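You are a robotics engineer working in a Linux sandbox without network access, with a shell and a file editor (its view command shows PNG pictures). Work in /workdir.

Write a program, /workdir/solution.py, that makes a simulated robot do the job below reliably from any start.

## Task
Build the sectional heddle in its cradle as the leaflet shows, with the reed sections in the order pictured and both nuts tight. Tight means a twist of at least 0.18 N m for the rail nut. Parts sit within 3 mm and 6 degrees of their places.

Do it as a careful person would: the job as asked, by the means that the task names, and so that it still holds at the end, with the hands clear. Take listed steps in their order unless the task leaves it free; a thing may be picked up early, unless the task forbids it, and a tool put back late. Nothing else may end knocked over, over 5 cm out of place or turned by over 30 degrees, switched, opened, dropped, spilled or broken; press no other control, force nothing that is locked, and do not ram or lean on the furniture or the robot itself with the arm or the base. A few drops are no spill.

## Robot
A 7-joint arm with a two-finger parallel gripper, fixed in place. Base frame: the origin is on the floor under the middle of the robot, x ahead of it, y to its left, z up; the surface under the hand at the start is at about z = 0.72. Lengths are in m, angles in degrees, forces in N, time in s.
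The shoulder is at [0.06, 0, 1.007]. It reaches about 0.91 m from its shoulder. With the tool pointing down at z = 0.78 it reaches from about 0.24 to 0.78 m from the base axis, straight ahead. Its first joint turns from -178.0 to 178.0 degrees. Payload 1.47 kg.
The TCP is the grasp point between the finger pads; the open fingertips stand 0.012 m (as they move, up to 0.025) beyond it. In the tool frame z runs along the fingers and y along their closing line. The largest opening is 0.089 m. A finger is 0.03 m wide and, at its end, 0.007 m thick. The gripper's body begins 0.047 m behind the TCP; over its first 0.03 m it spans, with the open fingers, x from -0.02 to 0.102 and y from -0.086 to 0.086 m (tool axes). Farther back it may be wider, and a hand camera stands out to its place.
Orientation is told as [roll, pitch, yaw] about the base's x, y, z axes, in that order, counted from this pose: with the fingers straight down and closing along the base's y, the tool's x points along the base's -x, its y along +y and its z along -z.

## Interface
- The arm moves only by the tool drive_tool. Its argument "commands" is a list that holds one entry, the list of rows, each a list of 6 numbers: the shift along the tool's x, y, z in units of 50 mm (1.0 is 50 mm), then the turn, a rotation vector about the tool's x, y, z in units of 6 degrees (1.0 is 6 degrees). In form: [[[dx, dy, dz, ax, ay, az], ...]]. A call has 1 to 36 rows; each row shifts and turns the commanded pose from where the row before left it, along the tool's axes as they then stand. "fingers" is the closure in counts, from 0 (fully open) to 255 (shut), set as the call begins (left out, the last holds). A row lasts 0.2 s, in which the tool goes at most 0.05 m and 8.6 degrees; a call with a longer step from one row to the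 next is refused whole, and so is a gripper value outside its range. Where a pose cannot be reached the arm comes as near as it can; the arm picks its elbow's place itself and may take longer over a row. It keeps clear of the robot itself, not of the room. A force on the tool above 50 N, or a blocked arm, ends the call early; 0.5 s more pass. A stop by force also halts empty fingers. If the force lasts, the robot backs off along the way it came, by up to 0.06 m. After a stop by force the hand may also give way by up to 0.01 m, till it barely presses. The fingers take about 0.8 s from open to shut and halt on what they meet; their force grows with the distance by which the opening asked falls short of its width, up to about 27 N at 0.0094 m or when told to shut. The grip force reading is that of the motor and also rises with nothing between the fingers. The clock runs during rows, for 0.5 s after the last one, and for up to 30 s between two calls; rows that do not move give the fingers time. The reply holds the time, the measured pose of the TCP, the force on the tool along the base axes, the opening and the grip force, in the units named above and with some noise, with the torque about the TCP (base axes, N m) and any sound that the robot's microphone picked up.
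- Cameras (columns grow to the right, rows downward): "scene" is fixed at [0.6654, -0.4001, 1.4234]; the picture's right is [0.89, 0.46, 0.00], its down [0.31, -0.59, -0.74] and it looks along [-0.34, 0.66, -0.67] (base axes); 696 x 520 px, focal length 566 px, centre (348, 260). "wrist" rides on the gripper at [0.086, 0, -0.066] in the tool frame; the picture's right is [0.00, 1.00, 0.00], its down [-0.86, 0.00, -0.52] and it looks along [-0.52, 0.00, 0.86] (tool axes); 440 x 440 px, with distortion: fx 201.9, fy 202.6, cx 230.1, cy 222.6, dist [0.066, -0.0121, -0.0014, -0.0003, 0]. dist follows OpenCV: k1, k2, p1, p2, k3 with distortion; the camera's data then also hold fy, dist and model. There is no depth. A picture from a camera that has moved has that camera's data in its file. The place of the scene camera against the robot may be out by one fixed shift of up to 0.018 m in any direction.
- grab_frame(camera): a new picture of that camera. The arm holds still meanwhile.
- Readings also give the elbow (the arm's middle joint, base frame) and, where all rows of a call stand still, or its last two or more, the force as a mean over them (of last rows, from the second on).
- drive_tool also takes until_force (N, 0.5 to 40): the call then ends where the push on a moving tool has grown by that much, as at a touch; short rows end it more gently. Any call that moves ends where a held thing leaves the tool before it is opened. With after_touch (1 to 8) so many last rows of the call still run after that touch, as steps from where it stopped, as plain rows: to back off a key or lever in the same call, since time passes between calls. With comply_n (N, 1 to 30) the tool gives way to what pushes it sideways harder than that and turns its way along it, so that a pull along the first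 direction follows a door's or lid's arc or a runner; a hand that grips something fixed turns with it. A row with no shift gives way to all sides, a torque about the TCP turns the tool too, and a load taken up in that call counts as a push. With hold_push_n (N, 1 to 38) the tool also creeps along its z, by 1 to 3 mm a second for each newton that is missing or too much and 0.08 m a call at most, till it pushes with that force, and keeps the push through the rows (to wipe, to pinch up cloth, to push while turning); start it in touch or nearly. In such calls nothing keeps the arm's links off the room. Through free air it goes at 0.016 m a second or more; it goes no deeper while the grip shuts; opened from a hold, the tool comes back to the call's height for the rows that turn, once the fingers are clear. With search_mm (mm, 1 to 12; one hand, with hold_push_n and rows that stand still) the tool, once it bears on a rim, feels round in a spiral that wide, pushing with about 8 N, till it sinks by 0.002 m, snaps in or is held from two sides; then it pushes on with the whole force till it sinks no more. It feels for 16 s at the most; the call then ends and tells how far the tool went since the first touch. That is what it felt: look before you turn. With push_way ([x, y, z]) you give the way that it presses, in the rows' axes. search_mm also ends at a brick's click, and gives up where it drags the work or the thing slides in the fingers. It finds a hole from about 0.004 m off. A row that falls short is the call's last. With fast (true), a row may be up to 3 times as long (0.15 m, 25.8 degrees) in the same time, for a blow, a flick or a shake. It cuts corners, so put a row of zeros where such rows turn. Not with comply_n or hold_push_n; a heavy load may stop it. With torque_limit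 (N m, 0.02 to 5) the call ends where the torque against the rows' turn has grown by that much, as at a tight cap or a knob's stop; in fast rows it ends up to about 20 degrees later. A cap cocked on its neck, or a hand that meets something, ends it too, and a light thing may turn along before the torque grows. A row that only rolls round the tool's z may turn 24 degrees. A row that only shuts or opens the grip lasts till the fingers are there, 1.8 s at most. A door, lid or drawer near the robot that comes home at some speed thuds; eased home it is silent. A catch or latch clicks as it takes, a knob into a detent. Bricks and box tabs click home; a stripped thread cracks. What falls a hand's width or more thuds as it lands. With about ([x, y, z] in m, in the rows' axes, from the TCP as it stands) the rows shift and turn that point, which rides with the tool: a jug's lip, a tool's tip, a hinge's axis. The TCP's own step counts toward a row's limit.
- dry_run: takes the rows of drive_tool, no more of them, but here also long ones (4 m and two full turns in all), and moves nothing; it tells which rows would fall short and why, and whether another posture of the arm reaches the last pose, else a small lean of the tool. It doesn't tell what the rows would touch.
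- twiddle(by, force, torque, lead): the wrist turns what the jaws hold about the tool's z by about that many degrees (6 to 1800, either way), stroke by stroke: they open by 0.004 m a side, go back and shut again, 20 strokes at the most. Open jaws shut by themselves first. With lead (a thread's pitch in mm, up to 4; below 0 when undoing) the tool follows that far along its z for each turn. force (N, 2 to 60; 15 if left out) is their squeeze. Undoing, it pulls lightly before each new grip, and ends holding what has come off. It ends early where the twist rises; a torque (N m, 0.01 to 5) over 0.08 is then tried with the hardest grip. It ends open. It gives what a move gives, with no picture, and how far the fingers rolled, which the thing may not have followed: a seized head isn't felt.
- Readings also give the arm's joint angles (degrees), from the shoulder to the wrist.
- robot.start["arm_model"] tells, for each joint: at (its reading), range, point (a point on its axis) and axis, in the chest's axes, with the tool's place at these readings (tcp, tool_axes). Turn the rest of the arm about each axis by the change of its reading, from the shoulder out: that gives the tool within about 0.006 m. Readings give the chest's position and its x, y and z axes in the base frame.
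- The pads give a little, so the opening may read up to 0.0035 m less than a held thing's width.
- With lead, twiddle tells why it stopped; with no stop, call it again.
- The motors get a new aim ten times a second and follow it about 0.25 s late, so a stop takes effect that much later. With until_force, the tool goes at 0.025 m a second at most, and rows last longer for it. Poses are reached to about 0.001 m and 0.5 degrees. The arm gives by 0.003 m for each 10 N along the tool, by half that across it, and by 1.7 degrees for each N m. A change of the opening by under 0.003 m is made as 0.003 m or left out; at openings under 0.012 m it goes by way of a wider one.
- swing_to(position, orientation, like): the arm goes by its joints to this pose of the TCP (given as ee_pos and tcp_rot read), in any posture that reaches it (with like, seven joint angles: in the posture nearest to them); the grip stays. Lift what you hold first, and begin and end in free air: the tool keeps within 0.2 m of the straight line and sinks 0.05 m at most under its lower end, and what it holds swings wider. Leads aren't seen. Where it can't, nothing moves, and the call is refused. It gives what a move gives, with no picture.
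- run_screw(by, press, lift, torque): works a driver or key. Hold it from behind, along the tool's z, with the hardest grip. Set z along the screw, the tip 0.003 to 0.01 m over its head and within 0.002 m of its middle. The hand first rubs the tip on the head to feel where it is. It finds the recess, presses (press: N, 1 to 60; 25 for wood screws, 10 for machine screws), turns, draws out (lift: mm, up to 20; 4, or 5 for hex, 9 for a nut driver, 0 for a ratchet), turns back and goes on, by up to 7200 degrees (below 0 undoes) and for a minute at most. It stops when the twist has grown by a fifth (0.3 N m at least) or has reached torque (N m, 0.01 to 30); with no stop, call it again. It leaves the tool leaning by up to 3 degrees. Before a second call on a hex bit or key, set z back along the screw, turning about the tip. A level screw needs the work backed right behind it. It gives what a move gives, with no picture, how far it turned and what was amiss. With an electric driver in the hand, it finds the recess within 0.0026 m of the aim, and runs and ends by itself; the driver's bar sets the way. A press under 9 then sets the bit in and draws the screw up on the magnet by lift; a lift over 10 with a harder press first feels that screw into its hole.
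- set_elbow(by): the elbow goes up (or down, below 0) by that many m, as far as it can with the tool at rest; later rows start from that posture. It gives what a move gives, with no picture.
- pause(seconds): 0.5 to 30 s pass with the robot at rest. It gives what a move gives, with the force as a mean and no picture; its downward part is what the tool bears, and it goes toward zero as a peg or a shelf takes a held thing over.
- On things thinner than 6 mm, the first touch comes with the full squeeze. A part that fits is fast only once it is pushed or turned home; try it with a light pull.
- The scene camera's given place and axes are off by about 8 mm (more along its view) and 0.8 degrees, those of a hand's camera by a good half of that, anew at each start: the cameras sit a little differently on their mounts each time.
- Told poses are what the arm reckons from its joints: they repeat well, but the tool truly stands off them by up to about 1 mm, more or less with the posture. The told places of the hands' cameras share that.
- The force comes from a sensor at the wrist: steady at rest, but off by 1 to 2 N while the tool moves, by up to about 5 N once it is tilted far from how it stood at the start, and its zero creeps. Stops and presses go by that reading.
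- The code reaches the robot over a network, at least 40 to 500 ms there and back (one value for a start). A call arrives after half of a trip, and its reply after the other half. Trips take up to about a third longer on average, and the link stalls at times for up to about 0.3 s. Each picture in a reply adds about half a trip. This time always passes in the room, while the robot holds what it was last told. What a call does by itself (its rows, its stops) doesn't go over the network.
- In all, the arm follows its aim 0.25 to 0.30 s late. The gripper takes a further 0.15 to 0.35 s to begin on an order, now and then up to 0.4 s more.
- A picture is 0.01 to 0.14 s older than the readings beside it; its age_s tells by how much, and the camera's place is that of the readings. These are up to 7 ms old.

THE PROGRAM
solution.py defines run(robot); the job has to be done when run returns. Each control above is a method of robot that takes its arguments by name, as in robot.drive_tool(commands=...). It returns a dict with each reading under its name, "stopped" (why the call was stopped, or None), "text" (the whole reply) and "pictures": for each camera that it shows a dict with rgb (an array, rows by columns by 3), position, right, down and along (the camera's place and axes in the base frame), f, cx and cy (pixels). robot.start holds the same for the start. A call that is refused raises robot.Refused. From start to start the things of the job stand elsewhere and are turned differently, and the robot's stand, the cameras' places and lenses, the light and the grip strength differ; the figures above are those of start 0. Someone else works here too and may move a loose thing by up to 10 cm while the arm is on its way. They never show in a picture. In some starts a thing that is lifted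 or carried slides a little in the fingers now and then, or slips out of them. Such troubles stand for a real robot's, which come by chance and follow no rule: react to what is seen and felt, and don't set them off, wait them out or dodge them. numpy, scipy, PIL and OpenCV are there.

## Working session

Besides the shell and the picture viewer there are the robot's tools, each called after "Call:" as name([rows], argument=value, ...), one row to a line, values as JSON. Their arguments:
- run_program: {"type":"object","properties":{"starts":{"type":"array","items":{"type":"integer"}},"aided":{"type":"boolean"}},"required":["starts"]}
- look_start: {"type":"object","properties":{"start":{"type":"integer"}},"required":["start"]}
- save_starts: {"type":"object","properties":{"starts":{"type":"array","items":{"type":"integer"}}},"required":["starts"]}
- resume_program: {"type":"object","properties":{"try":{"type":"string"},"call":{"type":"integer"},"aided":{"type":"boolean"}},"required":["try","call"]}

Start 0 reads:
time: 0.0
ee_pos: [0.1663, 0.4704, 1.0235]
tcp_rot: [0.0, 0.0, 0.1]
wrist_force: [0.0, 0.0, 0.0]
ft_torque: [0.0, 0.0, 0.0]
finger_gap: 0.0888
grip_force: 0.2
joint angles: [75.6, 0.8, 1.6, 106.7, 0.0, 72.6, -102.8]
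elbow: [0.0731, 0.0549, 1.2991]
chest position: [0.0, 0.0001, 1.007]
chest axes: [[1.0, 0.0004, 0.0], [-0.0004, 1.0, 0.0], [0.0, 0.0, 1.0]]
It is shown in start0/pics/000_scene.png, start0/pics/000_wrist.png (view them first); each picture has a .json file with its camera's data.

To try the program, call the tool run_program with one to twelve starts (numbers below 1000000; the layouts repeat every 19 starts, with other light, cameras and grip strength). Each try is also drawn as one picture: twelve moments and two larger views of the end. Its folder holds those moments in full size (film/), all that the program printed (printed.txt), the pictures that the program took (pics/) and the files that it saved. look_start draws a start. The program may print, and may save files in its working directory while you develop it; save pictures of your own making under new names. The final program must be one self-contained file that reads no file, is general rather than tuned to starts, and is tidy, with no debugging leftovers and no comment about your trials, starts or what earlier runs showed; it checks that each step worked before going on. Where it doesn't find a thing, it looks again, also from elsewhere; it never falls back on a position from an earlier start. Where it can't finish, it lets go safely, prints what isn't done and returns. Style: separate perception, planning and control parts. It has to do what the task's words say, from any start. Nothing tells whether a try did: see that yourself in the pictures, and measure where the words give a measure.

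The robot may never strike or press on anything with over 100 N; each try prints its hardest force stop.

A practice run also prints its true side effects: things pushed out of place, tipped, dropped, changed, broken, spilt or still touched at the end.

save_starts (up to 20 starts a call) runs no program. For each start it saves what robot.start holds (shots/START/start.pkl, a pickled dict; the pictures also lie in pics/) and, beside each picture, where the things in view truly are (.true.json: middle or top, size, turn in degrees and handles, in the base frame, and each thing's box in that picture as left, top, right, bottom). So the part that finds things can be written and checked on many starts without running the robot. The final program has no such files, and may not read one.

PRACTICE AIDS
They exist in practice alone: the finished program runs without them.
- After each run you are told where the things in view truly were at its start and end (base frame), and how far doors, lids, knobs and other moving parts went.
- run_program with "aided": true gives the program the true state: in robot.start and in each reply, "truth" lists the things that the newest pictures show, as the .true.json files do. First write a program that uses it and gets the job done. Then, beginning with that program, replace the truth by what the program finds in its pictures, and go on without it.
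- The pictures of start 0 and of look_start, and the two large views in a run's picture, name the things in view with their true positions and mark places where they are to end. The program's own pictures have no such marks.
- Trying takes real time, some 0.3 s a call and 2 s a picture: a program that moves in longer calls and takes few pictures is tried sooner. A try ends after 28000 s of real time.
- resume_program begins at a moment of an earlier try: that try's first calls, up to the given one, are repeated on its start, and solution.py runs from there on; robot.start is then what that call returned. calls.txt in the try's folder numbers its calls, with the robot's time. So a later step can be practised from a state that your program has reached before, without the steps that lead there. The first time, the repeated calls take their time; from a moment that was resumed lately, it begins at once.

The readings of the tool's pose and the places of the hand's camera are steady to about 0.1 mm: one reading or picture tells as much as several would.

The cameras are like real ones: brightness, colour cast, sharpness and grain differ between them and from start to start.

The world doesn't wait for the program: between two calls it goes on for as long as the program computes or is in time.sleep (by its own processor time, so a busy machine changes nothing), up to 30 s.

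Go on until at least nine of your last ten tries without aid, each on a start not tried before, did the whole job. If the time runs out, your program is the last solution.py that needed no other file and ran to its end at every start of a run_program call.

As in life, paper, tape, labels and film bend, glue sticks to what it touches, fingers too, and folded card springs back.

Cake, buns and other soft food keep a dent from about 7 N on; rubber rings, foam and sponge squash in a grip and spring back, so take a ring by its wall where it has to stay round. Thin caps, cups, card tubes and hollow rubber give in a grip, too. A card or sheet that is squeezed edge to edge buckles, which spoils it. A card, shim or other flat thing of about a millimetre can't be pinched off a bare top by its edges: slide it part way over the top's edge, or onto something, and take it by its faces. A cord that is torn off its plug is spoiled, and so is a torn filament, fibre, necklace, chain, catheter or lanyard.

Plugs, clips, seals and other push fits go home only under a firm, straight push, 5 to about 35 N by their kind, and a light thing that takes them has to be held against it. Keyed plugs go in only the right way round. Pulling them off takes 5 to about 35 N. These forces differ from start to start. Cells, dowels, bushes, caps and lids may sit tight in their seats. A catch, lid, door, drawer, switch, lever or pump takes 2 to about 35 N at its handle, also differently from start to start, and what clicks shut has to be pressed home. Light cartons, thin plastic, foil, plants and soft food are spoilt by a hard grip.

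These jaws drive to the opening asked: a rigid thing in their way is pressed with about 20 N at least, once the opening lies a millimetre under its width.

```bash
cd /workdir; ls -laR . | head -50; cat start0/pics/*.json; nproc; free -g; python3 -c "import cv2, scipy, numpy, sys; print(cv2.__version__, scipy.__version__, numpy.__version__, sys.version)"
```

```text
.:
total 16
drwxr-xr-x  4 agent agent 4096 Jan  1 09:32 .
drwxr-xr-x 22 root  root  4096 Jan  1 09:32 ..
drwxr-xr-x  2 agent agent 4096 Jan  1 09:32 pics
drwxr-xr-x  3 agent agent 4096 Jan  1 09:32 start0

./pics:
total 8
drwxr-xr-x 2 agent agent 4096 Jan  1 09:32 .
drwxr-xr-x 4 agent agent 4096 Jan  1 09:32 ..

./start0:
total 12
drwxr-xr-x 3 agent agent 4096 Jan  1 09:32 .
drwxr-xr-x 4 agent agent 4096 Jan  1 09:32 ..
drwxr-xr-x 2 agent agent 4096 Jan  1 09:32 pics

./start0/pics:
total 940
drwxr-xr-x 2 agent agent   4096 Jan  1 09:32 .
drwxr-xr-x 3 agent agent   4096 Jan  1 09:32 ..
-rw-r--r-- 1 agent agent    198 Jan  1  1970 000_scene.json
-rw-r--r-- 1 agent agent 607748 Jan  1  1970 000_scene.png
-rw-r--r-- 1 agent agent    274 Jan  1  1970 000_wrist.json
-rw-r--r-- 1 agent agent 333934 Jan  1  1970 000_wrist.png
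{"position": [0.6654, -0.4001, 1.4234], "right": [0.8869, 0.4619, 0.0], "down": [0.3084, -0.5922, -0.7444], "along": [-0.3438, 0.6602, -0.6677], "f": 566.2, "cx": 348.0, "cy": 260.0, "age_s": 0.058}{"position": [0.0806, 0.4701, 1.0897], "right": [-0.0012, 1.0, -0.0005], "down": [0.8552, 0.0013, 0.5183], "along": [0.5183, 0.0002, -0.8552], "f": 201.9, "cx": 230.1, "cy": 222.6, "fy": 202.6, "dist": [0.066, -0.0121, -0.0014, -0.0003, 0], "model": "radial", "age_s": 0.02}2
               total        used        free      shared  buff/cache   available
Mem:               3           0           3           0           0           3
Swap:              0           0           0
4.12.0 1.16.1 2.3.5 3.13.15 (main, Aug  5 2026, 12:25:43) [GCC 15.3.0]
```

View /workdir/start0/pics/000_scene.png

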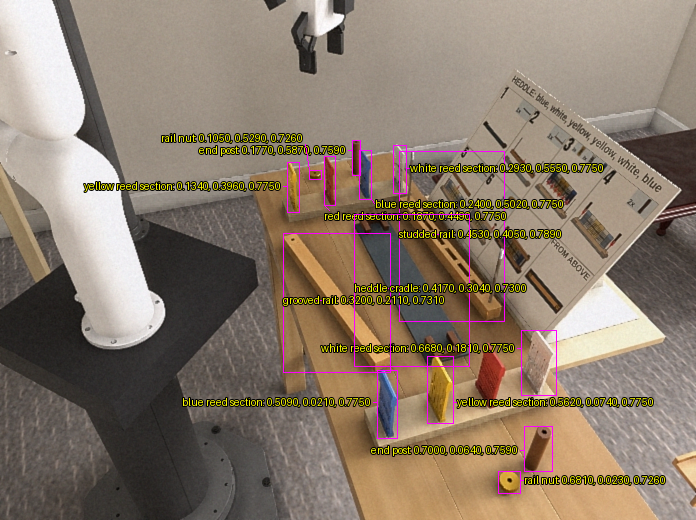

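View /workdir/start0/pics/000_wrist.png

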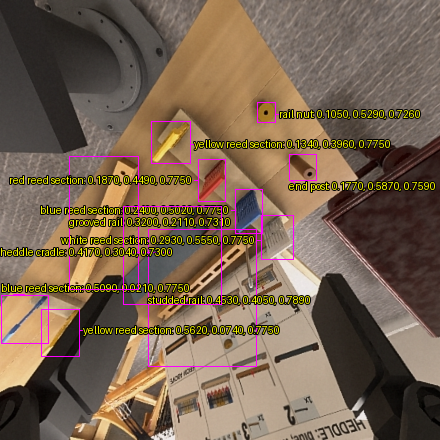

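Call:
save_starts(starts=[0,1,2,3,4,5,6,7,8,9,10,11,12,13,14,15,16,17,18])

```text
shots/0: start.pkl, pics/000_scene.true.json, pics/000_wrist.true.json
shots/1: start.pkl, pics/000_scene.true.json, pics/000_wrist.true.json
shots/2: start.pkl, pics/000_scene.true.json, pics/000_wrist.true.json
shots/3: start.pkl, pics/000_scene.true.json, pics/000_wrist.true.json
shots/4: start.pkl, pics/000_scene.true.json, pics/000_wrist.true.json
shots/5: start.pkl, pics/000_scene.true.json, pics/000_wrist.true.json
shots/6: start.pkl, pics/000_scene.true.json, pics/000_wrist.true.json
shots/7: start.pkl, pics/000_scene.true.json, pics/000_wrist.true.json
shots/8: start.pkl, pics/000_scene.true.json, pics/000_wrist.true.json
shots/9: start.pkl, pics/000_scene.true.json, pics/000_wrist.true.json
shots/10: start.pkl, pics/000_scene.true.json, pics/000_wrist.true.json
shots/11: start.pkl, pics/000_scene.true.json, pics/000_wrist.true.json
shots/12: start.pkl, pics/000_scene.true.json, pics/000_wrist.true.json
shots/13: start.pkl, pics/000_scene.true.json, pics/000_wrist.true.json
shots/14: start.pkl, pics/000_scene.true.json, pics/000_wrist.true.json
shots/15: start.pkl, pics/000_scene.true.json, pics/000_wrist.true.json
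shots/16: start.pkl, pics/000_scene.true.json, pics/000_wrist.true.json
shots/17: start.pkl, pics/000_scene.true.json, pics/000_wrist.true.json
shots/18: start.pkl, pics/000_scene.true.json, pics/000_wrist.true.json
```

```bash
cd /workdir; ls shots/0 shots/0/pics; cat shots/0/pics/000_scene.true.json; echo; python3 -c "
import pickle
d=pickle.load(open('shots/0/start.pkl','rb'))
for k,v in d.items():
    if k=='pictures':
        for c,p in v.items(): print(c,{a:(b if a!='rgb' else b.shape) for a,b in p.items()})
    else: print(k,':',v)
"
```

```text
shots/0:
pics
start.pkl

shots/0/pics:
000_scene.json
000_scene.png
000_scene.true.json
000_wrist.json
000_wrist.png
000_wrist.true.json
{"time_s": 0.0, "things": [{"name": "studded rail", "centre": [0.453, 0.405, 0.789], "size": [0.34, 0.026, 0.139], "yaw": -41.0, "tilt": 0, "foot_top_z": [0.72, 0.859], "box": [399, 151, 504, 321]}, {"name": "blue reed section", "centre": [0.24, 0.502, 0.775], "size": [0.044, 0.008, 0.104], "yaw": -45.0, "tilt": 0, "foot_top_z": [0.723, 0.827], "box": [359, 150, 371, 199]}, {"name": "white reed section", "centre": [0.668, 0.181, 0.775], "size": [0.044, 0.008, 0.104], "yaw": -45.0, "tilt": 0, "foot_top_z": [0.723, 0.827], "box": [521, 330, 556, 395]}, {"name": "yellow reed section", "centre": [0.134, 0.396, 0.775], "size": [0.044, 0.008, 0.104], "yaw": -45.0, "tilt": 0, "foot_top_z": [0.723, 0.827], "box": [287, 162, 299, 212]}, {"name": "yellow reed section", "centre": [0.562, 0.074, 0.775], "size": [0.044, 0.008, 0.104], "yaw": -45.0, "tilt": 0, "foot_top_z": [0.723, 0.827], "box": [427, 356, 453, 423]}, {"name": "white reed section", "centre": [0.293, 0.555, 0.775], "size": [0.044, 0.008, 0.104], "yaw": -45.0, "tilt": 0, "foot_top_z": [0.723, 0.827], "box": [393, 145, 406, 193]}, {"name":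 "blue reed section", "centre": [0.509, 0.021, 0.775], "size": [0.044, 0.008, 0.104], "yaw": -45.0, "tilt": 0, "foot_top_z": [0.723, 0.827], "box": [377, 370, 397, 438]}, {"name": "end post", "centre": [0.177, 0.587, 0.759], "size": [0.018, 0.018, 0.078], "yaw": -45.0, "tilt": 0, "foot_top_z": [0.72, 0.798], "box": [352, 140, 360, 175]}, {"name": "end post", "centre": [0.7, 0.064, 0.759], "size": [0.018, 0.018, 0.078], "yaw": -45.0, "tilt": 0, "foot_top_z": [0.72, 0.798], "box": [524, 426, 552, 471]}, {"name": "grooved rail", "centre": [0.32, 0.211, 0.731], "size": [0.34, 0.026, 0.022], "yaw": 146.0, "tilt": 0, "foot_top_z": [0.72, 0.742], "box": [283, 233, 390, 372]}, {"name": "rail nut", "centre": [0.105, 0.529, 0.726], "size": [0.026, 0.026, 0.012], "yaw": -154.0, "tilt": 0, "foot_top_z": [0.72, 0.732], "box": [309, 170, 321, 179]}, {"name": "rail nut", "centre": [0.681, 0.023, 0.726], "size": [0.026, 0.026, 0.012], "yaw": -113.0, "tilt": 0, "foot_top_z": [0.72, 0.732], "box": [498, 471, 520, 493]}, {"name": "red reed section", "centre": [0.187, 0.449, 0.775], "size": [0.044, 0.008, 0.104], "yaw": -45.0, "tilt": 0, "foot_top_z": [0.723, 0.827], "box": [324, 156, 335, 205]}, {"name": "heddle cradle", "centre": [0.417, 0.304, 0.73], "size": [0.364, 0.07, 0.021], "yaw": -45.0, "tilt": 0, "foot_top_z": [0.72, 0.741], "box": [354, 214, 469, 366]}]}
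stopped : None
text : time: 0.0
ee_pos: [0.1663, 0.4704, 1.0235]
tcp_rot: [0.0, 0.0, 0.1]
wrist_force: [0.0, 0.0, 0.0]
ft_torque: [0.0, 0.0, 0.0]
finger_gap: 0.0888
grip_force: 0.2
joint angles: [75.6, 0.8, 1.6, 106.7, 0.0, 72.6, -102.8]
elbow: [0.0731, 0.0549, 1.2991]
chest position: [0.0, 0.0001, 1.007]
chest axes: [[1.0, 0.0004, 0.0], [-0.0004, 1.0, 0.0], [0.0, 0.0, 1.0]]
time : 0.0
ee_pos : [0.1663, 0.4704, 1.0235]
tcp_rot : [0.0, 0.0, 0.1]
wrist_force : [0.0, 0.0, 0.0]
ft_torque : [0.0, 0.0, 0.0]
finger_gap : 0.0888
grip_force : 0.2
joint angles : [75.6, 0.8, 1.6, 106.7, 0.0, 72.6, -102.8]
elbow : [0.0731, 0.0549, 1.2991]
chest position : [0.0, 0.0001, 1.007]
chest axes : [[1.0, 0.0004, 0.0], [-0.0004, 1.0, 0.0], [0.0, 0.0, 1.0]]
scene {'position': array([ 0.6654, -0.4001,  1.4234]), 'right': array([0.8869, 0.4619, 0.    ]), 'down': array([ 0.3084, -0.5922, -0.7444]), 'along': array([-0.3438,  0.6602, -0.6677]), 'f': 566.2, 'cx': 348.0, 'cy': 260.0, 'age_s': 0.058, 'rgb': (520, 696, 3)}
wrist {'position': array([0.0806, 0.4701, 1.0897]), 'right': array([-1.2e-03,  1.0e+00, -5.0e-04]), 'down': array([0.8552, 0.0013, 0.5183]), 'along': array([ 5.183e-01,  2.000e-04, -8.552e-01]), 'f': 201.9, 'cx': 230.1, 'cy': 222.6, 'fy': 202.6, 'dist': array([ 0.066 , -0.0121, -0.0014, -0.0003,  0.    ]), 'model': 'radial', 'age_s': 0.02, 'rgb': (440, 440, 3)}
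arm_model : {'at': [75.61, 0.76, 1.64, 106.72, -0.03, 72.56, -102.82], 'range': [[-175.0, 175.0], [-116.0, 118.0], [-175.0, 175.0], [-3.0, 181.0], [-175.0, 175.0], [-95.0, 178.0], [-175.0, 175.0]], 'point': [[0.06, 0.0, 0.0], [0.06, 0.0, 0.0], [0.061, 0.0038, 0.293], [0.0725, 0.055, 0.2923], [0.1498, 0.3963, 0.2634], [0.1498, 0.3963, 0.2634], [0.1665, 0.4704, 0.1663]], 'axis': [[0.0, 0.0, 1.0], [-0.9686, 0.2485, 0.0], [0.0033, 0.0128, 0.9999], [-0.9754, 0.2207, 0.0004], [0.2104, 0.9304, -0.3003], [-0.9754, 0.2205, -0.0002], [0.0, -0.0006, -1.0]], 'slides': [False, False, False, False, False, False, False], 'tcp': [0.1665, 0.4703, 0.0165], 'tool_axes': [[-1.0, -0.0015, 0.0], [-0.0015, 1.0, -0.0006], [0.0, -0.0006, -1.0]]}
```

```bash
cd /workdir; mkdir -p dev v; python3 -c "
import pickle,cv2,numpy as np
ims=[]
for i in range(19):
    d=pickle.load(open(f'shots/{i}/start.pkl','rb'))
    im=d['pictures']['scene']['rgb'][:,:,::-1].copy()
    print(i,im.shape,d['ee_pos'],d['tcp_rot'],d['pictures']['scene']['position'],d['pictures']['scene']['f'],d['pictures']['wrist']['f'],d['pictures']['wrist']['rgb'].shape)
    cv2.putText(im,str(i),(10,30),0,1,(0,255,0),2)
    ims.append(im)
ims.append(ims[0]*0)
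for k in range(5):
    a=ims[4*k:4*k+4]
    cv2.imwrite(f'v/sc{k}.png',np.vstack([np.hstack(a[:2]),np.hstack(a[2:])]))
d=pickle.load(open(f'shots/0/start.pkl','rb'))
cv2.imwrite('v/s0.png',cv2.resize(d['pictures']['scene']['rgb'][50:520,250:696,::-1],None,fx=3,fy=3,interpolation=cv2.INTER_CUBIC))
cv2.imwrite('v/w0.png',cv2.resize(d['pictures']['wrist']['rgb'][:,:,::-1],None,fx=3,fy=3,interpolation=cv2.INTER_CUBIC))
"
```

```text
0 (520, 696, 3) [0.1663, 0.4704, 1.0235] [0.0, 0.0, 0.1] [ 0.6654 -0.4001  1.4234] 566.2 201.9 (440, 440, 3)
1 (520, 696, 3) [0.0765, 0.4692, 0.9573] [0.0, 0.0, 0.1] [ 0.6398 -0.1602  1.4952] 495.8 201.9 (440, 440, 3)
2 (520, 696, 3) [0.4061, 0.3469, 1.0329] [0.0, 0.0, 0.1] [-0.4038  0.5386  1.5446] 679.2 201.9 (440, 440, 3)
3 (520, 696, 3) [0.4496, -0.1107, 1.0385] [0.0, 0.0, 0.0] [0.0425 0.6128 1.5659] 649.3 201.9 (440, 440, 3)
4 (520, 696, 3) [0.3477, 0.3675, 0.9954] [0.0, 0.0, 0.0] [ 0.408  -0.2557  1.573 ] 602.3 201.9 (440, 440, 3)
5 (520, 696, 3) [0.2267, 0.3347, 1.0312] [0.0, -0.1, 0.0] [ 0.3192 -0.3607  1.3741] 620.8 201.9 (440, 440, 3)
6 (520, 696, 3) [0.4736, -0.2468, 0.9573] [0.0, 0.0, 0.0] [-0.2032  0.6298  1.3028] 714.3 201.9 (440, 440, 3)
7 (520, 696, 3) [0.3677, 0.1357, 0.9946] [0.0, -0.1, 0.2] [ 0.4669 -0.8514  1.5724] 714.3 201.9 (440, 440, 3)
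8 (520, 696, 3) [0.4565, 0.2771, 0.9693] [0.0, 0.0, 0.0] [ 0.0053 -0.573   1.6021] 663.8 201.9 (440, 440, 3)
9 (520, 696, 3) [-0.0042, 0.4106, 1.043] [0.0, 0.0, 0.0] [ 0.2705 -0.2772  1.4951] 714.3 201.9 (440, 440, 3)
10 (520, 696, 3) [-0.0303, 0.4189, 0.9952] [0.0, 0.0, 0.0] [ 0.5913 -0.2716  1.5186] 580.5 201.9 (440, 440, 3)
11 (520, 696, 3) [-0.0203, 0.5074, 1.0143] [-0.1, -0.1, 0.0] [ 0.554  -0.5797  1.573 ] 714.3 201.9 (440, 440, 3)
12 (520, 696, 3) [0.4012, 0.0534, 1.0441] [0.0, 0.0, 0.0] [-0.005   0.4582  1.5002] 660.0 201.9 (440, 440, 3)
13 (520, 696, 3) [0.4061, 0.0861, 1.0604] [0.0, 0.0, 0.0] [-0.2022  0.5661  1.6104] 579.7 201.9 (440, 440, 3)
14 (520, 696, 3) [0.2264, 0.4486, 1.0564] [0.0, -0.1, 0.3] [ 0.6276 -0.3761  1.3604] 600.0 201.9 (440, 440, 3)
15 (520, 696, 3) [0.3499, 0.1498, 1.0407] [0.0, 0.0, 0.0] [-0.1902  0.4431  1.5829] 593.3 201.9 (440, 440, 3)
16 (520, 696, 3) [0.06, 0.3668, 0.9932] [0.0, -0.1, 0.0] [ 0.6297 -0.2583  1.5287] 544.6 201.9 (440, 440, 3)
17 (520, 696, 3) [0.4418, 0.1381, 0.9867] [0.0, 0.0, 0.0] [-0.3468  0.4683  1.4471] 634.0 201.9 (440, 440, 3)
18 (520, 696, 3) [-0.0845, 0.3715, 0.9704] [0.0, 0.0, 0.1] [ 0.4085 -0.4008  1.3152] 596.6 201.9 (440, 440, 3)
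```

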